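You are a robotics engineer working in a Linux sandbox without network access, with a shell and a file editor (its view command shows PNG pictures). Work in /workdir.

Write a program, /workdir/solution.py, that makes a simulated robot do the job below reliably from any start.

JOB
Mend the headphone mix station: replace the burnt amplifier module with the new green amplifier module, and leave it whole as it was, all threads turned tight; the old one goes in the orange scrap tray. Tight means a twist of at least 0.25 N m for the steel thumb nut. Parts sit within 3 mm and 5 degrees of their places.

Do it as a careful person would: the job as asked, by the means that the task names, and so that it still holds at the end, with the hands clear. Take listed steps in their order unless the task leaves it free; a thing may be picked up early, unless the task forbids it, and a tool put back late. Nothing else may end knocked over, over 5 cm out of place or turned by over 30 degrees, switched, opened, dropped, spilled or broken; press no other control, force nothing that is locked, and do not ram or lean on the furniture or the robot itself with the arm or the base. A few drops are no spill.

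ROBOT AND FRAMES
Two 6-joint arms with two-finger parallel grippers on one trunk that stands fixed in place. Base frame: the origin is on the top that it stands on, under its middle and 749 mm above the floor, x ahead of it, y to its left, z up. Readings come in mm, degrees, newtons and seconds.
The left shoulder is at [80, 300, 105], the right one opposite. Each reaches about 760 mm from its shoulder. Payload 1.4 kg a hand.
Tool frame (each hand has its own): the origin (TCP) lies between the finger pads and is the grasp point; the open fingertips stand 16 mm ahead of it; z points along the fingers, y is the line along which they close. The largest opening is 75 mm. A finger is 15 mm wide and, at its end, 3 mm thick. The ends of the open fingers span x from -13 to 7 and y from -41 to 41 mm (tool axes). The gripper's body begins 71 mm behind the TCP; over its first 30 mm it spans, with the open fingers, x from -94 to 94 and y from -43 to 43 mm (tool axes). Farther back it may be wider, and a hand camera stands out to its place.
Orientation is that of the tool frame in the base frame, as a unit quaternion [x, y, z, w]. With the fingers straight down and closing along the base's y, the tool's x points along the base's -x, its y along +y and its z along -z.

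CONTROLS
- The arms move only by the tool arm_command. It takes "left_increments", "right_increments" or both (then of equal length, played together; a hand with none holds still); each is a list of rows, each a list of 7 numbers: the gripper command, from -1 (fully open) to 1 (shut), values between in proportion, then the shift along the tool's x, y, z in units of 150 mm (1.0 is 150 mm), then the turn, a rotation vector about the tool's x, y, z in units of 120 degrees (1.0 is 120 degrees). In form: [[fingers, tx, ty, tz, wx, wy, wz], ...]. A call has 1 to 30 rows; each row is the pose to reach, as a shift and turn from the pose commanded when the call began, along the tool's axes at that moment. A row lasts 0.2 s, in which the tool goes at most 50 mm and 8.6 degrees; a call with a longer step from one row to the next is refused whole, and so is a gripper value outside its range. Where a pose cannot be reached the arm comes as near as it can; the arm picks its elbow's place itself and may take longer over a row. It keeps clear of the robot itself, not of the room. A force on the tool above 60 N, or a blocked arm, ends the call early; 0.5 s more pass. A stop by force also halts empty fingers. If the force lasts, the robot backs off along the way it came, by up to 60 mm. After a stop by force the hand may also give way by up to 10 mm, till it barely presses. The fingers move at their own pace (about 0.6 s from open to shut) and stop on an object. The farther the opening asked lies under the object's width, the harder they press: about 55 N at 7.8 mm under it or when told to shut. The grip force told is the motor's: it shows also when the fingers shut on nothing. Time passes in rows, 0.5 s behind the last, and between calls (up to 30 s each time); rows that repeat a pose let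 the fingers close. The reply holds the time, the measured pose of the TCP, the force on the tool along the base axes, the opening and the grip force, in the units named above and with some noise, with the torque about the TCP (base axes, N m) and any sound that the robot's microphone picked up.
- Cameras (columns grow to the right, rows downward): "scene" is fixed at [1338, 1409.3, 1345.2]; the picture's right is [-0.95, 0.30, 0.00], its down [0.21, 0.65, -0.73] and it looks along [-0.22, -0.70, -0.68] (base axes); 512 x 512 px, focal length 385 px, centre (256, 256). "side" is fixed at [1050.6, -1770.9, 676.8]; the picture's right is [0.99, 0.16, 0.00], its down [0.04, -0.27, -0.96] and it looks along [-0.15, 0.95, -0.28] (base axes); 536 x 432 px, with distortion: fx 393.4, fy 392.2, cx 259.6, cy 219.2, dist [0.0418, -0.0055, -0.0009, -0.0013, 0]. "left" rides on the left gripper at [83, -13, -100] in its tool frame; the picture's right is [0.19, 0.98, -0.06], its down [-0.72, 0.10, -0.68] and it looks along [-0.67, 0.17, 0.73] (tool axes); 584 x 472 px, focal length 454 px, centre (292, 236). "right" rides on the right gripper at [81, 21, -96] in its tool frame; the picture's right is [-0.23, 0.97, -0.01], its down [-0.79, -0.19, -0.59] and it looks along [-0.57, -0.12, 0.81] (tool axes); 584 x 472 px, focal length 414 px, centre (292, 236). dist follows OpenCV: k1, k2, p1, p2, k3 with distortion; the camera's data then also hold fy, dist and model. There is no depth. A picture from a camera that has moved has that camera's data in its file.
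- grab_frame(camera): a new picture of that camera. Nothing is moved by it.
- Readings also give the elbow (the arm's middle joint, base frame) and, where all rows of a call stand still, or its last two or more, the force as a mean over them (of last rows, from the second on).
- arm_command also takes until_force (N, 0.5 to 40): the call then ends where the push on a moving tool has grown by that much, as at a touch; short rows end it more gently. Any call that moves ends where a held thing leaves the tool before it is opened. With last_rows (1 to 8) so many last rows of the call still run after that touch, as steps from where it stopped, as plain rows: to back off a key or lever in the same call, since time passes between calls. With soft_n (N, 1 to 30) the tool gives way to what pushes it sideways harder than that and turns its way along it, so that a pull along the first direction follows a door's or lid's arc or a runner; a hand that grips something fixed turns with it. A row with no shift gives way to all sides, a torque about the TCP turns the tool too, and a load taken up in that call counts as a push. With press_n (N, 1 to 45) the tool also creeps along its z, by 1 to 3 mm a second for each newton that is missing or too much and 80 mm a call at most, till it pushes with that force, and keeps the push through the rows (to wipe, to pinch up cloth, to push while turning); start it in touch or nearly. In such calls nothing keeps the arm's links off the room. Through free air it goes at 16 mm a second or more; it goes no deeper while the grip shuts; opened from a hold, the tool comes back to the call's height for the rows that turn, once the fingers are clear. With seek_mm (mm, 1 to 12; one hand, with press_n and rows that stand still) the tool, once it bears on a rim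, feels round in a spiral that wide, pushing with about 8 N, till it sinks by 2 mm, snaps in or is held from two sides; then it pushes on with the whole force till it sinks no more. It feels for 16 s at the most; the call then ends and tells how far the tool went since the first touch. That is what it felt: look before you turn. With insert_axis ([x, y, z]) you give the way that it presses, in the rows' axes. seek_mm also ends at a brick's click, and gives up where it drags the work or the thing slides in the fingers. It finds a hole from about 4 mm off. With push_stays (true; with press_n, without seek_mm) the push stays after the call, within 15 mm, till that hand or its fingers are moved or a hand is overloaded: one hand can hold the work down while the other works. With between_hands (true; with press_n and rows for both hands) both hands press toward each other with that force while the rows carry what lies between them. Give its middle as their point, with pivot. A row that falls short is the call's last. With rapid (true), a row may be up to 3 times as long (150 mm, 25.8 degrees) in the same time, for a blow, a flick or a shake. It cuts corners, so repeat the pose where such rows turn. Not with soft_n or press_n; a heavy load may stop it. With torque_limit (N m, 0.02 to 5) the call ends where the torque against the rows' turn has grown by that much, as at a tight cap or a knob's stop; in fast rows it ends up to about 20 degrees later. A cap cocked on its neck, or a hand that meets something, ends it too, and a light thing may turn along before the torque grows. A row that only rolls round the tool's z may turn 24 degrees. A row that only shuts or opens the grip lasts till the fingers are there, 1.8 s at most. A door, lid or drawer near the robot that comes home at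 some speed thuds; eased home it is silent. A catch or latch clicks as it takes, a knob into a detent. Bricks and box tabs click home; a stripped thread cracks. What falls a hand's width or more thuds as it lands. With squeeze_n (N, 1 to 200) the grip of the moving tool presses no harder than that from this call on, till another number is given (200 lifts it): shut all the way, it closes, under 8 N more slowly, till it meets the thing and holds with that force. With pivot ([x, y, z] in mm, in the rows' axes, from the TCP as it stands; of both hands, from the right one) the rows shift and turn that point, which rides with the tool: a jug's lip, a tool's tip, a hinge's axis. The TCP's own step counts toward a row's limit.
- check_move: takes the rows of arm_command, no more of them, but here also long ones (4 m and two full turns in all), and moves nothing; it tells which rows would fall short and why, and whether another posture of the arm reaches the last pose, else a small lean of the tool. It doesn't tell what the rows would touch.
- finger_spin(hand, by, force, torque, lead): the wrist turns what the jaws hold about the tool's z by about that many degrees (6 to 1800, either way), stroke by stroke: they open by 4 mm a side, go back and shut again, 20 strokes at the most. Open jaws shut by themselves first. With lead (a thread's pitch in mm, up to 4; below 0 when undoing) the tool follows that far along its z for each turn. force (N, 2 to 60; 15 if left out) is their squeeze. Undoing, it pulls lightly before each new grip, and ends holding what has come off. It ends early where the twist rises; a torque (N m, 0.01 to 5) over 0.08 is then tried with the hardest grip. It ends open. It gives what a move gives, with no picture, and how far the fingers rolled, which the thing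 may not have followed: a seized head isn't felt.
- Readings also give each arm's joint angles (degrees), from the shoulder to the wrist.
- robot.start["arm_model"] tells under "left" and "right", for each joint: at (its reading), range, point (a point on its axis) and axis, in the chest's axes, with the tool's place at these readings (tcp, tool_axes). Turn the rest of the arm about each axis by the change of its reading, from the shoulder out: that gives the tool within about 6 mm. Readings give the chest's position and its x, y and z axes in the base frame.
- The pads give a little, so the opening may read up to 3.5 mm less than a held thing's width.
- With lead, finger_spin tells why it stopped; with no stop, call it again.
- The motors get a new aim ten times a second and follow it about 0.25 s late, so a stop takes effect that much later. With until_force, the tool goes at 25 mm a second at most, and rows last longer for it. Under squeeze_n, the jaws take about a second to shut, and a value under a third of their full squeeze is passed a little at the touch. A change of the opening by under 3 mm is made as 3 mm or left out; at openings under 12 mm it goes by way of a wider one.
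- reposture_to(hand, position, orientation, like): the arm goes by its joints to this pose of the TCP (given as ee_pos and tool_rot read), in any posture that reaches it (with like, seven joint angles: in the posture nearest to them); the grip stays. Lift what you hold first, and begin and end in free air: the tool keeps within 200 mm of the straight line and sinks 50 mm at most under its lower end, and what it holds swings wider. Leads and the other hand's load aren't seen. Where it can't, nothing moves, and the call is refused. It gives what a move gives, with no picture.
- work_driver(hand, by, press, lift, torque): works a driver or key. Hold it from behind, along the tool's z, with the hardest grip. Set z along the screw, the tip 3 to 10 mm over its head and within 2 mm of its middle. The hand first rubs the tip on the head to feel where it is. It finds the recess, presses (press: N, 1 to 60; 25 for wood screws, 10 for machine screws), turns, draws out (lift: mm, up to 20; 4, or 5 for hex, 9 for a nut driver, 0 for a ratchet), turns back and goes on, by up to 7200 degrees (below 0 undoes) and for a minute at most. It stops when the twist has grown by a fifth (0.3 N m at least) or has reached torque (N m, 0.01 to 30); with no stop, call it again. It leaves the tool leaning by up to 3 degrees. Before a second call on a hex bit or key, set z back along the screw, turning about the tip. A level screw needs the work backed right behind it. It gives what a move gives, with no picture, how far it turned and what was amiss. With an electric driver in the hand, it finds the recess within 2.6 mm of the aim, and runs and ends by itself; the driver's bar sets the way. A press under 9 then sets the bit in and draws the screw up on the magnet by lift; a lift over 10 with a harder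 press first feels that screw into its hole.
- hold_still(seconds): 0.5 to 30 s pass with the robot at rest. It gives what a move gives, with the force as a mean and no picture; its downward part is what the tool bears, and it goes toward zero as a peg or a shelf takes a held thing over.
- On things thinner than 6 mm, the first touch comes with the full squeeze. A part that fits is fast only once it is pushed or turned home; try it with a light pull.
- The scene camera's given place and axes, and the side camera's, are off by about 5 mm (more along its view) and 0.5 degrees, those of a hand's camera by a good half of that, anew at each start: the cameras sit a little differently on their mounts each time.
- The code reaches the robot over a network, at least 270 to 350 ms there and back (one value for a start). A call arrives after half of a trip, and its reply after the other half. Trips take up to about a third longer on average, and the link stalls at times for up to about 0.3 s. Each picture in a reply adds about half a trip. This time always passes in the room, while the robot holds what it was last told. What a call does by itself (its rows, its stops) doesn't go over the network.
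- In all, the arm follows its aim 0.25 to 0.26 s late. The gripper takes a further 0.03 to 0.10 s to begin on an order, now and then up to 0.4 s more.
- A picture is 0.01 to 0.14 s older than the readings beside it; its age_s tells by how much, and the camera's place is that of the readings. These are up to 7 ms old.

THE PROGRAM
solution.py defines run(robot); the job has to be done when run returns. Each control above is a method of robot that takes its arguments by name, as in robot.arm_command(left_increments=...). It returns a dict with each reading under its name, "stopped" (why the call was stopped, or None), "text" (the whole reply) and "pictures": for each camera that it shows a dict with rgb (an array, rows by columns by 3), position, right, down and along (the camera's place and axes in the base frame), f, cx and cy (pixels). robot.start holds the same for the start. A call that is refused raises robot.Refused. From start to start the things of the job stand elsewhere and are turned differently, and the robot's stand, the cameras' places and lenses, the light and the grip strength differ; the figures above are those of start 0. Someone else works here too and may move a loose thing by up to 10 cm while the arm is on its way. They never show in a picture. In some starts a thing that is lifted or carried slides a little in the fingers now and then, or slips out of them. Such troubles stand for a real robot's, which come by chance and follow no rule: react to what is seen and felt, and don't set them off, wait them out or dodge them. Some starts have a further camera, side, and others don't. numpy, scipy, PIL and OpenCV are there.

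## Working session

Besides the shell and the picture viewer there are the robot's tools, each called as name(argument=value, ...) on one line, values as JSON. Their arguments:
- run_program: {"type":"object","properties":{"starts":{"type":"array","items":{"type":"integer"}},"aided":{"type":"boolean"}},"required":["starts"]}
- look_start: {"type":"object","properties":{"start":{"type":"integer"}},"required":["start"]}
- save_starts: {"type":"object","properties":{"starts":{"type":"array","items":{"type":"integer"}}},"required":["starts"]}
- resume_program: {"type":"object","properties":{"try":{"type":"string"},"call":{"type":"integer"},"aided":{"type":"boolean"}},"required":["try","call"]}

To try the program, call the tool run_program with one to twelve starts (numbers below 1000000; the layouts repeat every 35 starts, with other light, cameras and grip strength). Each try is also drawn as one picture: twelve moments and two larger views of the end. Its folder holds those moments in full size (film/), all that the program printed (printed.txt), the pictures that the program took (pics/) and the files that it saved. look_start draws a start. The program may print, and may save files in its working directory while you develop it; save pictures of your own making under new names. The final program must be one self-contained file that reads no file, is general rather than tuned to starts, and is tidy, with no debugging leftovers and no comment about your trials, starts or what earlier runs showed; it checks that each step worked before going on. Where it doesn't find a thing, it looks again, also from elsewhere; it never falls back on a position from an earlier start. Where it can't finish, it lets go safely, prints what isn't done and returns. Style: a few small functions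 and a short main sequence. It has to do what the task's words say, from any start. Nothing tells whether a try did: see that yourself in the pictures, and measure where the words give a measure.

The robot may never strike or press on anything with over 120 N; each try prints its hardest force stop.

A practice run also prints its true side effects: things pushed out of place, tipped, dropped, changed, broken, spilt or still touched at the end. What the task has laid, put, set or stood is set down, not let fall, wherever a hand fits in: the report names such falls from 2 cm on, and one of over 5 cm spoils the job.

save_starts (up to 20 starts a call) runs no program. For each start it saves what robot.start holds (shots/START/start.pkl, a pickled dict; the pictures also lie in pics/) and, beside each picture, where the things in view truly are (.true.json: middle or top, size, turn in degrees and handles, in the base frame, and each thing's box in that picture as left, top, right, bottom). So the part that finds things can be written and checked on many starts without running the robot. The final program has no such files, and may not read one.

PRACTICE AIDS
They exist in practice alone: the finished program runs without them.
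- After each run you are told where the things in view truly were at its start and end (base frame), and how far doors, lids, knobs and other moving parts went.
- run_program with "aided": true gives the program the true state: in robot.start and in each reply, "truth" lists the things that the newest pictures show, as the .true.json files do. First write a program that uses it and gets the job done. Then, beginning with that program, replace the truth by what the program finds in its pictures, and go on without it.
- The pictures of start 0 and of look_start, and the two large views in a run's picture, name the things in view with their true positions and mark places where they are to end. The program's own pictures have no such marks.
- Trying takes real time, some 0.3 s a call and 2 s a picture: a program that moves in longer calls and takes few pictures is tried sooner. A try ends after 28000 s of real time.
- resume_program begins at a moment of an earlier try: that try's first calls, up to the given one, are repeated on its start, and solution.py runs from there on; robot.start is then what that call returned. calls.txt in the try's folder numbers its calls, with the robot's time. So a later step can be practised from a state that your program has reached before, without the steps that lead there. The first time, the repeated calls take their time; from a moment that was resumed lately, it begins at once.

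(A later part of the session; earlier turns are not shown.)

```bash
cd /workdir && ls && wc -l src/*.py && cat src/h_planning.py
```

```text
__pycache__
build.py
cal.py
cal2.py
cal3.py
desync.py
dev.py
dev_solution.py
devlib.py
devrun.py
ed.py
err.py
exp_nut.py
exp_on.py
exp_tip.py
fake.py
far.py
fc.py
fing.py
fitcase.py
fitmod.py
fitsmall.py
fp.py
gd.py
geo.py
getsights.py
gp.pkl
gp2.py
gp3.py
gpcal.py
guard.py
guardfit.py
ins.py
jl.py
kf.py
lab.py
lag.py
lastpics.py
lm.py
lv.py
m.py
mc.py
mont.py
ms.py
mv.py
old
own.py
pics
pl.py
plan_test.py
prep.pkl
rt.py
runs
seg.py
shots
sights.pkl
sm.py
sol.py
solution.py
src
stairs.pkl
start0
stiff.py
t1.py
t10.py
t2.py
t3.py
t4.py
t5.py
t6.py
t7.py
t8.py
t9.py
tab.py
tab2.py
td.py
tracer.py
v
vis.py
wd.py
wk.pkl
wk.py
wk2.pkl
wk2.py
x.py
x2.py
zoom.py
   135 src/a_geometry.py
   268 src/b_vision.py
   216 src/c_parts.py
    70 src/d_calibration.py
   319 src/e_arm.py
   177 src/f_bench.py
   270 src/g_seeing.py
   152 src/h_planning.py
   412 src/i_handling.py
    95 src/j_job.py
  2114 total
# ------------------------------------------------------------------ planning

WEIGHT, HOLD, PULL = 13, 26, 28  # of the station, the push that holds it down, and the hardest pull
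TIGHT = .5  # N m, with a margin for the wrist's friction
FINGERTIPS = (0, 0, TIP)
DIRECT = 200  # the merit of a grasp that need not be changed on the way
PLACES = np.random.default_rng(0).uniform((0, -660, 0), (520, 660, 360), (9000, 3)).T


def goals(bench, part):
    """The poses in which a loose part may end."""
    if part is bench.old:
        return bench.tray.T @ level(0, 0, Tray.floor, range(0, 360, 30))
    return bench.station @ part.home @ turn(2, range(0, 360, 30) if part in bench.nuts else [0])


def fitness(bench, arm, part, grasps, lenience=0):
    """How well the arm brings the part to its goal with each of these grasps; 0 if not at all."""
    fit = np.clip(1 - tilt_of(grasps @ DOWN) / (part.lean + lenience), 0, 1)
    if fit.any():
        fit[fit > 0] *= np.mean([bench.ease(arm, part, T, grasps[fit > 0], lenience).clip(0) for T in goals(bench, part)], 0)
    return fit


def pick_merits(bench, arm, part, T, fit):
    """Merits of the grasps on a part at T: over DIRECT for those that serve at its goal, 0 for those out of reach."""
    grasps = part.grasps()
    ease = bench.ease(arm, part, T, grasps).clip(0) * np.clip(1 - ((T @ grasps)[:, 2, 1] / .45) ** 2, 0, 1)
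    return (ease > 0) * (ease + np.where(fit > 0, DIRECT + 4 * np.minimum(ease, fit), 150 - tilt_of(grasps @ DOWN)))


def spots(bench, arm, part, grasp, lie):
    """Poses on the bare table in which the arm can set the part down, the best first."""
    taken = np.any([bench.footprint(other) for other in bench.standing() + [bench.case] if other is not part], 0)
    room = room_in(bench.bare & ~taken & ~(bench.reserved & (part is not bench.plate)))
    poses = level(*PLACES[:2], bench.table - apply(lie, part.corners)[:, 2].min(), PLACES[2]) @ lie
    points = grid(*[np.linspace(low, high, int((high - low) / 25) + 2) for low, high in zip(*part.solids[0])][:2], [0], [1])
    clear = on_chart(room, np.swapaxes(poses @ points, 1, 2)[..., :3]).min(1)
    inland = on_chart(room_in(bench.top | (CHART[..., 0] < 150)), poses[:, :3, 3])
    way = np.abs(arm.joints(poses @ grasp) - arm.joints(bench.where(part) @ grasp)) @ (.08, .05, .05, .05, .05, .03)
    merit = np.minimum(clear, 40) / 4 + np.minimum(inland, 160) / 12 - np.nan_to_num(way, nan=99)
    ease = np.zeros(len(poses))
    if (clear > 22).any():
        ease[clear > 22] = bench.ease(arm, part, poses[clear > 22], grasp, 2 * (arm.part is part))
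    return poses[ease > 0][np.argsort(-(merit + ease)[ease > 0])]


def plan_spot(bench, arm, part, grasp):
    """Where to set a part down, upright or else on its side, so that it is best taken up again; and the merit of that."""
    fits, best = {hand: fitness(bench, hand, part, part.grasps()) for hand in bench.arms}, (None, 0)
    for tilt in (0, 90, -90, 108, -108) if len(part.lies) > 1 else [0]:
        poses = spots(bench, arm, part, grasp, exp6(np.r_[ANY, tilt * grasp[:3, 1]]))
        for T in (poses[k * k] for k in range(30) if k * k < len(poses)):
            merit = max(pick_merits(bench, hand, part, T, fits[hand]).max() for hand in bench.arms)
            if merit > DIRECT + 3.5 * max(fit.max() for fit in fits.values()):
                return T, merit
            best = max(best, (T, merit), key=lambda option: option[1])
    return best


def plan_pick(bench, part):
    """The arm and grasp that bring a loose part to its goal, or else to a better spot on the way."""
    grasps = part.grasps()
    options = [(merit + bench.random.normal(0, 2 * bench.caution), merit, arm, grasp) for arm in bench.arms for merit, grasp
               in zip(pick_merits(bench, arm, part, part.T, fitness(bench, arm, part, grasps)), grasps) if merit]
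    for _, merit, arm, grasp in sorted(options, key=lambda option: -option[0])[:12]:
        if merit > DIRECT or plan_spot(bench, arm, part, grasp)[1] > merit:
            return arm, grasp
    part.astray = True
    raise Trouble(f"no hand can take the {part.name}")


def plan_lift(bench):
    """The arm and grasp that lift the faceplate, and where they lay it down."""
    plate, grasps = bench.plate, bench.plate.grasps()
    options = [(fit, arm, grasp) for arm in bench.arms for fit, grasp in zip(fitness(bench, arm, plate, grasps), grasps) if fit]
    for _, arm, grasp in sorted(options, key=lambda option: -option[0]):
        T, merit = plan_spot(bench, arm, plate, grasp)
        if merit > DIRECT:
            return arm, grasp, T
    raise Trouble("there is no room for the faceplate")


def plan_turning(bench, nut, arms, pitches):
    """The arm and pitch that turn a nut farthest in one stroke, the ends of that stroke, and the yaws at which it can come down."""
    options, yaws = [], np.arange(0, 720, 5)
    for arm, pitch, lenience in itertools.product(arms, pitches, (0, 2)):
        turning, rising = (bench.ease(arm, nut, bench.station @ nut.home, nut.grasp(yaws, pitch), lenience, rise)
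                           for rise in (14, nut.hover))
        for k in range(72):
            span = np.arange(k, k + np.argmin(np.r_[turning[k:k + 43] > 0, 0]))
            if len(span) > 6 and rising[span].max() > 0:
                merit = len(span) * (1 - abs(pitch) / 40) / (1 + lenience / 2) + turning[span].min() / 10
                merit += bench.random.normal(0, bench.caution)
                entries = yaws[span[rising[span] > 0]]
                options.append((merit, arm, pitch, *yaws[span[[0, -1]]], bench.random.permutation(entries) if bench.caution else entries))
    if not options:
        raise Trouble(f"no hand can turn the {nut.name}")
    return max(options, key=lambda option: option[0])[1:]


def rate_holds(bench, arm, part, plans):
    """Merits, grasps and holding poses for plans: the grasp's stroke, yaw and pitch, then place and angles of the other hand.

    Each want is a measure, the least of it that will do, and how much of it is ample.
    """
    (span, yaw, pitch, x, y, swing, lean, roll), holder = plans.T, arm.other
    if part in bench.nuts:
        pitch, pull, spins = pitch / 2, 0, np.linspace(0, span, 3)
        wants = [(np.hypot(x - part.home[0, 3], y - part.home[1, 3]), 20, 130), (-np.abs(span - 65), -42, -3), (-np.abs(pitch), -24, 0)]
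    else:
        bearable = [(WEIGHT * edge + HOLD * (edge - s * at)) / (edge - s * part.home[k, 3])
                    for k, (edge, at) in enumerate(((105, x), (60, y))) for s in (-1, 1)]
        pull, spins, wants = PULL, [0], [(np.min(bearable, 0), 12, 24), (-np.abs(pitch), -110, 0)]
    grasps = part.grasp(yaw - wrap(yaw, part.yaws[1]), pitch)
    holds = level(x, y, TIP + BOARD * (not bench.plate.seated), swing) @ shift(z=-TIP) @ turn(1, -lean) @ level(0, 0, TIP, roll) @ DOWN
    holds[:, 2, 3] += 6.5 * np.abs(holds[:, 2, 0])
    working = [arm.joints(bench.where(part) @ level(0, 0, rise, spin) @ grasps) for spin in spins for rise in (0, part.hover)]
    holding = [holder.joints(shift(z=rise) @ bench.station @ holds) for rise in (6, 32)]
    bend = holder.bend(HOLD, holding[0], FINGERTIPS)
    working, holding = np.array(working + [working[0] + arm.bend(-pull, working[0], ANY, True)]), np.array(holding + [holding[0] + bend])
    real, commanded = ([sparse(*spheres(arm, working, part.width, true)), sparse(*spheres(holder, holding, 0, true))]
                       for true in (True, False))
    apart = [gap_to_spheres(a[i], a_radii, b[j], b_radii) - guard for ((a, a_radii), (b, b_radii)), guard, j in (
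        (real, 0, 0), (real, 0, 1), (commanded, 2 + bench.caution, 0), (commanded, 6 + bench.caution, 2)) for i in range(len(a) - (j < 2))]
    apart += [np.minimum(gap_to_itself(*balls) + 2, gap_to_boxes(*balls, boxes_at(SAME, TRUNK)) + 24).min(0) - bench.caution
              for balls in commanded]
    clear = np.min([bench.gap(holder, holding[0], 0), 100 - np.abs(x), 55 - np.abs(y)], 0)
    wants += [(np.min(apart, 0), 10, 32), (clear, 0, 5), (-np.abs(bend).max(1), -36, -15),
              (np.minimum(arm.slack(working).min(0), holder.slack(holding).min(0)), 1, 8),
              (bench.gap(arm, working[:-1:2], part.opening, part).min(0), -1, 3)]
    merit = 1 - sum(np.clip((ample - value) / (ample - least), 0, None) ** 2 for value, least, ample in wants)
    return np.nan_to_num(merit, nan=-1e9), grasps, holds


def plan_hold(bench, part):
    """The arm and grasp that pull or twist a part, where the other hand holds the station down, and the twist's stroke."""
    options, spread = [], np.array([70, 180, 30, 100, 55, 180, 45, 180])
    for arm in sorted(bench.arms, key=lambda arm: norm(SHOULDER[arm.side] - bench.where(part)[:3, 3])):
        plans = bench.random.uniform(-spread, spread, (1500, 8))
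        for step in np.geomspace(.3, .02, 14):
            best = plans[np.argsort(-rate_holds(bench, arm, part, plans)[0])[:40]]
            plans = np.vstack([best, bench.random.normal(np.tile(best, (9, 1)), step * spread)])
        options.append([arm] + [value[0] for value in rate_holds(bench, arm, part, plans[:1])] + [plans[0, 0]])
        if options[-1][1] > .96:
            break
    arm, merit, *plan = max(options, key=lambda option: option[1])
    if merit < -.5:
        raise Trouble(f"there is no room for both hands at the {part.name}")
    return arm, *plan
```

```bash
cd /workdir && cat src/i_handling.py
```

```text
# ------------------------------------------------------------------ picking up and setting down


def watch(bench, arm, part, needed=True):
    """Looks at a part that the hand is coming to, which must still be near where it was."""
    before, view = bench.where(part), arm.look()
    if arm.part not in (None, part):
        check_hand(arm, view)
    seen = sight(bench, arm, view) if part.seated else locate(bench, view, part)
    if needed and not seen or norm(log6(inv(before) @ bench.where(part))) > 30:
        part.astray = not part.seated
        raise Trouble(f"the {part.name} is not where it was")


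def closing(arm, part, last):
    """Openings through which the fingers close gently on a part."""
    return [w for w in part.width + np.array([4, .5, -3, -6.5]) if last + 3 <= w <= arm.opening - 3] + [last]


def take(bench, arm, part, grasp):
    """Brings the fingers around a part, correcting by sight on the way, and closes them."""
    arm.grip(part.opening)
    bench.go(arm, above(bench.where(part) @ grasp, part.hover))
    watch(bench, arm, part)
    arm.straight(above(bench.where(part) @ grasp, .7 * part.hover))
    arm.settle(above(bench.where(part) @ grasp, .7 * part.hover), 2.5)
    arm.straight(above(bench.where(part) @ grasp, 0 if part.seated else 4))
    watch(bench, arm, part, needed=not part.seated)
    arm.settle(bench.where(part) @ grasp, 1.2)
    arm.grip(*closing(arm, part, 0))
    if not -3.5 < arm.width - part.width < (1.5 if part.seated else 4.5):
        if arm.width < 12 or not part.seated:
            bench.lose(part)
        arm.grip(part.opening)
        raise Trouble(f"the fingers missed the {part.name}")
    arm.part, arm.grasp = part, inv(bench.where(part)) @ arm.tool
    check_hand(arm, arm.look(), fresh=True)


def let_go(bench, arm):
    part = arm.part
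    arm.relax()
    part.T, part.astray, arm.part = bench.where(part), False, None
    arm.grip(part.width + 3, part.opening)
    arm.rise(part.hover)


def clings(arm, part, view):
    """Whether a part that was let go still hangs on one of the open fingers."""
    poses = arm.tool @ shift(y=np.array([-.5, .5]) * (arm.width - part.width)) @ inv(arm.grasp)
    return view.fit(part.edges, best_slide(view, part, poses, 15), [1, 1, 1, 5, 5, 5], (6, 4, 3, 3)).worth > 1.3


def set_down(bench, arm, T):
    """Lowers the held part to a pose until something bears it, lets go or else wipes it off, and sees that it stays."""
    part = arm.part
    arm.settle(shift(z=.8 * part.hover) @ T @ arm.grasp, 4)
    for depth in range(6, 30, 5):
        aim = shift(z=-depth - 1.5 * part.weight) @ T @ arm.grasp
        arm.straight(aim, free=False)
        if arm.tool[2, 3] > aim[2, 3] + 3:
            break
    let_go(bench, arm)
    for depth in (3, 8, 13):
        if not clings(arm, part, view := arm.look()):
            break
        arm.straight(shift(z=-depth) @ aim, free=False)
        arm.straight(shift(z=part.hover) @ T @ arm.grasp, free=False)
    if not locate(bench, view, part):
        part.astray = True
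        find(bench, part)
    if norm((part.T - T)[:2, 3]) > 39:
        raise Trouble(f"the {part.name} has not stayed where it was set down")


def park(bench, arm):
    """Sets the held part down on a spot that is seen to be bare."""
    part = arm.part
    while (T := plan_spot(bench, arm, part, arm.grasp)[0]) is not None:
        bench.go(arm, shift(z=part.hover) @ T @ arm.grasp)
        check_hand(arm, view := arm.look())
        colours, seen = view.chart(bench.table)
        taken = seen & bench.footprint(part, T) & (norm((colours[..., 1:] - arm.table_hue) * (1, .6)) > .2)
        if taken.sum() < 12:
            return set_down(bench, arm, T)
        bench.bare &= ~taken
    raise Trouble(f"there is no room for the {part.name}")


def pick_up(bench, part):
    """The arm that holds a loose part, after picking it up if need be."""
    if not bench.hand_with(part):
        if part.astray:
            find(bench, part)
        arm, grasp = plan_pick(bench, part)
        take(bench, arm, part, grasp)
        arm.rise(part.hover, free=False)
        check_hand(arm, arm.look())
    return bench.hand_with(part)


def fetch(bench, part):
    """The arm that holds a loose part so that it can bring it to its goal; it may be set down on the way."""
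    for _ in range(4):
        arm = pick_up(bench, part)
        if fitness(bench, arm, part, arm.grasp[None], 3).any():
            return arm
        park(bench, arm)
    raise Trouble(f"no hand can bring the {part.name} to its place")


# ------------------------------------------------------------------ taking apart


@contextlib.contextmanager
def pressing(bench, arm, hold, newtons=HOLD):
    """Keeps the shut fingers pressed on a spot of the station."""
    arm.grip(0)
    bench.travel(arm, arm.joints(shift(z=32) @ bench.station @ hold))
    sight(bench, arm, arm.look())
    arm.settle(shift(z=28) @ bench.station @ hold, 2)
    arm.straight(shift(z=-5) @ bench.station @ hold, free=False)
    touch = arm.q
    if norm((arm.tool - bench.station @ hold)[:3, 3]) > 7 or (reply := arm.push(newtons, touch, FINGERTIPS))["stopped"]:
        raise Trouble("the station cannot be held down")
    yield reply
    arm.push(0, touch, FINGERTIPS)
    arm.rise(32)


def pull_off(bench, part):
    """Pulls a knob or module off, harder and harder, while the other hand holds the station down."""
    arm, grasp, hold, _ = plan_hold(bench, part)
    take(bench, arm, part, grasp)
    with pressing(bench, arm.other, hold):
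        seated, start = arm.q, arm.tool
        for newtons in range(7, PULL + 1, 3):
            reply = arm.push(-newtons, seated, recoil_upright=True)
            if not arm.holds or "pop" in reply["text"] or arm.tool[2, 3] - start[2, 3] > 8 + .6 * newtons:
                break
        else:
            raise Trouble(f"the {part.name} does not come off")
        part.seated, part.clicked = not arm.holds, False
        arm.straight(shift(z=part.hover) @ start, free=False)
    check_hand(arm, view := arm.look())
    sight(bench, arm, view)


def lift_plate(bench, plate):
    arm, grasp, _ = plan_lift(bench)
    take(bench, arm, plate, grasp)
    seated, start = arm.q, arm.tool
    for newtons in (5, 9):
        arm.push(-newtons, seated, recoil_upright=True)
    plate.seated = False
    arm.straight(shift(z=plate.hover) @ start, 8, free=False)
    if arm.tool[2, 3] < start[2, 3] + plate.entry + 4:
        plate.seated = True
        raise Trouble("the faceplate does not come off")
    check_hand(arm, arm.look())


def stroke(bench, arm, nut, start, end, pace, openings, sink=0, **options):
    """Moves the fingers through the openings, then turns about the nut's axis, by pace degrees a row."""
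    steps = np.r_[0, .5, np.ones(int(abs(end - start) / pace)), .5]
    yaws = start + (end - start) * np.cumsum(steps) / steps.sum()
    gripping = openings[-1] < nut.width
    rises = (yaws - start) / 360 * gripping
    aims = list(arm.aims(arm.joints(bench.where(nut) @ level(0, 0, rises - sink, yaws - yaw_of(arm.grasp @ DOWN)) @ arm.grasp)))
    still = arm.command if gripping else arm.q + arm.lag[:, 0]
    nut.rise = np.clip(nut.rise + rises[-1], 0, nut.entry)
    reply = arm.send([still] * len(openings) + aims, openings + openings[-1:] * len(aims), rapid=True, **options)
    if gripping and not arm.holds:
        bench.lose(nut)
        raise Trouble(f"the {nut.name} has left the fingers")
    return reply


def swing_back(bench, arm, nut, start, end):
    """Opens the fingers, turns them back and centres them on the nut again."""
    arm.grasp = nut.grasp(end, pitch_of(arm.grasp @ DOWN))
    stroke(bench, arm, nut, start, end, 23, [arm.opening, nut.opening - 3])
    watch(bench, arm, nut, needed=False)
    arm.settle(bench.where(nut) @ arm.grasp, 1.5)


def comes_off(arm):
    """Tries a light pull on what the hand holds."""
    posture, height = arm.q, arm.tool[2, 3]
    arm.push(-4, posture, recoil_upright=True)
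    if arm.tool[2, 3] > height + 2.5:
        arm.push(-7, posture, recoil_upright=True)
    if arm.tool[2, 3] > height + 6:
        return True
    arm.push(0, posture)


def loosen(bench, nut):
    """Breaks a nut loose while the other hand keeps the station from turning along."""
    arm, grasp, hold, span = plan_hold(bench, nut)
    take(bench, arm, nut, grasp)
    with pressing(bench, arm.other, hold):
        stroke(bench, arm, nut, low := yaw_of(grasp @ DOWN), low + span, 4, [0])
    let_go(bench, arm)


def unscrew(bench, nut):
    if nut.rise < .1:
        loosen(bench, nut)
    arm, pitch, low, high, entries = plan_turning(bench, nut, bench.arms, nut.pitches[:3])
    take(bench, arm, nut, nut.grasp(yaw := entries[0], pitch))
    for _ in range(3600 // (high - low)):
        if nut.rise > 2 and comes_off(arm):
            nut.seated = False
            arm.grip(0)
            arm.rise(nut.hover - 8)
            return check_hand(arm, arm.look(), fresh=True)
        if yaw == high:
            swing_back(bench, arm, nut, high, yaw := low)
        stroke(bench, arm, nut, yaw, yaw := high, 14, closing(arm, nut, 19))
    raise Trouble(f"the {nut.name} does not come off")


def take_off(bench, part, detach):
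    if part.seated:
        detach(bench, part)
    park(bench, pick_up(bench, part))


def scrap(bench, module):
    """Pulls the burnt module and stands it in the middle of the tray."""
    if bench.tray.astray:
        find(bench, bench.tray)
    if module.seated:
        pull_off(bench, module)
    arm = fetch(bench, module)
    for first in (True, False):
        T = max(goals(bench, module), key=lambda T: bench.ease(arm, module, T, arm.grasp, 3) - arm.miss(T @ arm.grasp) / 20)
        bench.go(arm, shift(z=module.hover) @ T @ arm.grasp)
        watch(bench, arm, bench.tray, needed=first and bench.caution < 2)
    set_down(bench, arm, T)


# ------------------------------------------------------------------ putting together


def seat_in_view(bench, arm):
    """Where the seat of the held part lies, by the camera on the same hand."""
    check_hand(arm, view := arm.look())
    if not sight(bench, arm, view):
        raise Trouble("the station is not where it was")
    return bench.station @ arm.part.home


def plan_watching(bench, arm):
    """Where the arm waits with the faceplate, at best as it is, and from where the other arm sees the case meanwhile."""
    points, options = apply(bench.station, grid(range(-110, 111, 55), (-65, 0, 65), (0, 25)).T), []
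    over = arm.joints(bench.station @ shift(z=[30, 50, 70]) @ arm.grasp)
    aside = over[1:] + 2 * REST[arm.side] * np.eye(6)[0]
    for waiting, liking in zip([arm.q, *aside], (1 / (1 + bench.caution), .5, .4)):
        merit, _, watching, _ = viewpoint(bench, arm.other, points, np.ones(len(points)), 260, np.linspace(waiting, over[0], 4))
        options.append((merit * liking * (bench.gap(arm, waiting) > 15), waiting, watching))
    return max(options, key=lambda option: option[0])[1:]


def post_watcher(bench, arm):
    """Puts the other camera where it sees the case, which the held faceplate will hide; gives what to use for seat_in_view."""
    watcher, (waiting, watching) = arm.other, plan_watching(bench, arm)
    if waiting is not arm.q:
        bench.travel(arm, waiting)
    bench.travel(watcher, watching)
    watcher.relax()
    if not sight(bench, watcher, watcher.look()):
        raise Trouble("the station is not where it was")
    camera = watcher.tool @ watcher.mount

    def seat_from_aside(bench, arm):
        check_hand(arm, arm.look())
        view, held = watcher.look(), bench.where(arm.part)
        view.camera = camera
        match = view.fit(arm.part.edges, view.slide(arm.part.edges, held, 21)[1], [3, 3, .4, 1, 1, 1], prior=held)
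        return held @ inv(match.T) @ bench.station if match.count > 60 else bench.station
    return seat_from_aside


def touch_down(bench, arm, misses, seat_seen=seat_in_view):
    """Lowers the held part onto its seat by sight, after misses a little to one side; gives the seat aimed at."""
    part = arm.part
    aside = part.play * np.sqrt(max(misses - 1, 0)) * np.array([np.cos(2.4 * misses), np.sin(2.4 * misses)])
    for k in range(16):
        seat = seat_seen(bench, arm) @ shift(*aside)
        if norm(apply(arm.grasp, PAD) - part.pinch) > 7.5:
            raise Trouble(f"the {part.name} has slid in the fingers")
        touch = seat @ shift(z=part.entry)
        over = bench.calibration.tool(arm.side, arm.joints(touch @ arm.grasp) - arm.dip(6))
        if arm.miss(over) > 1.8:
            arm.straight(over, 8)
            arm.settle(over, 1.3)
        elif not arm.trim(touch, .15 + .15 * part.play + .02 * k):
            break
    arm.follow([arm.q + arm.dip((bench.where(part) - touch)[2, 3] + 5)], 3, free=False)
    return seat


def learn_from_miss(bench, arm):
    """A part that rests on the rim of its seat shows how far from the camera it truly is."""
    seat, held = seat_in_view(bench, arm), bench.where(arm.part)
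    ray = apply(held, arm.part.pinch) - (arm.tool @ arm.mount)[:3, 3]
    error = arm.part.entry - (held - seat)[2, 3]
    if abs(error) < 2.5 and arm.part is bench.new:
        arm.grasp = inv(shift(*ray * error / ray[2]) @ held) @ arm.tool


def enter(bench, arm, pushes, seat_seen=seat_in_view):
    """Lowers the held part onto its seat and pushes, until it goes in; a part that is in but has not snapped is pushed again."""
    part = arm.part
    bench.travel(arm, arm.joints(bench.station @ part.home @ shift(z=part.hover) @ arm.grasp))
    for misses in range(8):
        seat = touch_down(bench, arm, misses, seat_seen)
        home = arm.joints(shift(z=(seat - bench.where(part))[2, 3]) @ arm.tool)
        for newtons in pushes:
            part.clicked = "snap" in arm.push(newtons, home)["text"] + arm.push(0, home)["text"]
            height = (bench.where(part) - seat)[2, 3] if arm.holds else part.entry
            if part.clicked or height > max(4.5, .4 * part.entry):
                break
        if part.clicked or height < max(3.5, .3 * part.entry):
            part.seated, part.rise = True, 0
            return
        if seat_seen is seat_in_view:
            learn_from_miss(bench, arm)
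        arm.straight(seat @ shift(z=part.entry + 14) @ arm.grasp, free=False)
    raise Trouble(f"the {part.name} does not go in")


def push_home(bench, part):
    """Mounts a knob or module; if it does not snap in from the grip, the fingertips press on its top."""
    if not part.seated:
        arm = fetch(bench, part)
        bench.rest(arm.other)
        enter(bench, arm, (22, 34))
        let_go(bench, arm)
    upright = part.grasp(np.array(part.yaws), 0)
    arm = min(bench.arms, key=lambda arm: (not fitness(bench, arm, part, upright, 3).any(), arm.miss(bench.where(part) @ upright[0])))
    if not part.clicked:
        bench.rest(arm.other)
        on_top = part.home @ shift(z=part.rise + part.corners[:, 2].max() + TIP - upright[0, 2, 3])
        with pressing(bench, arm, on_top @ upright[fitness(bench, arm, part, upright, 3).argmax()], 46):
            part.rise = 0
    if not sits_right(bench, arm, part, 2 + part.clicked, 3.5):
        pull_off(bench, part)
        raise Trouble(f"the {part.name} does not sit right")


def lay_plate(bench, plate):
    arm = fetch(bench, plate)
    enter(bench, arm, [1], post_watcher(bench, arm))
    let_go(bench, arm)
    plate.seated = False
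    if not locate(bench, arm.look(), plate) or norm((plate.T - bench.station)[:3, 3]) > 10 or tilt_of(plate.T) > 1.5:
        park(bench, pick_up(bench, plate))
        raise Trouble("the faceplate does not sit right")
    plate.seated = True


def start_thread(bench, nut):
    """Sets a nut on its stud and turns it until the thread holds; gives the arm and the ends of its stroke."""
    arm = fetch(bench, nut)
    *_, low, high, entries = plan_turning(bench, nut, [arm], [pitch_of(arm.grasp @ DOWN)])
    for misses in range(6):
        arm.grasp = turn(2, (start := max(entries[-3:])) - yaw_of(arm.grasp @ DOWN)) @ arm.grasp
        bench.go(arm, bench.station @ nut.home @ shift(z=nut.hover) @ arm.grasp)
        touch_down(bench, arm, misses)
        nut.seated, nut.rise = True, nut.entry
        stroke(bench, arm, nut, start, low, 10, [0], sink=5)
        if not comes_off(arm):
            return arm, low, high
        nut.seated = False
    raise Trouble(f"the {nut.name} does not catch the thread")


def tighten(bench, nut):
    """Turns a nut until it resists with a twist of TIGHT, while the other hand keeps the station from turning along."""
    arm, grasp, hold, span = plan_hold(bench, nut)
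    low, high = yaw_of(grasp @ DOWN) + np.array([0, span])
    take(bench, arm, nut, turn(2, span) @ grasp)
    with pressing(bench, arm.other, hold):
        for _ in range(40):
            if "torque" in str(stroke(bench, arm, nut, high, low, 3, closing(arm, nut, 0), torque_limit=TIGHT)["stopped"]):
                break
            swing_back(bench, arm, nut, low, high)
        else:
            raise Trouble(f"the {nut.name} does not get tight")
    let_go(bench, arm)
    nut.rise = 0
    if not sits_right(bench, arm, nut, 1.8):
        unscrew(bench, nut)
        raise Trouble(f"the {nut.name} jams")


def screw_on(bench, nut):
    """Runs a nut down in long strokes until just short of its seat, and turns it tight."""
    if not nut.seated:
        arm, low, high = start_thread(bench, nut)
        while nut.rise > .2:
            swing_back(bench, arm, nut, low, high)
            end = max(low, high - 360 * (nut.rise - .08))
            if stroke(bench, arm, nut, high, end, 14, closing(arm, nut, 20), torque_limit=.2)["stopped"]:
                break
        let_go(bench, arm)
    tighten(bench, nut)
```

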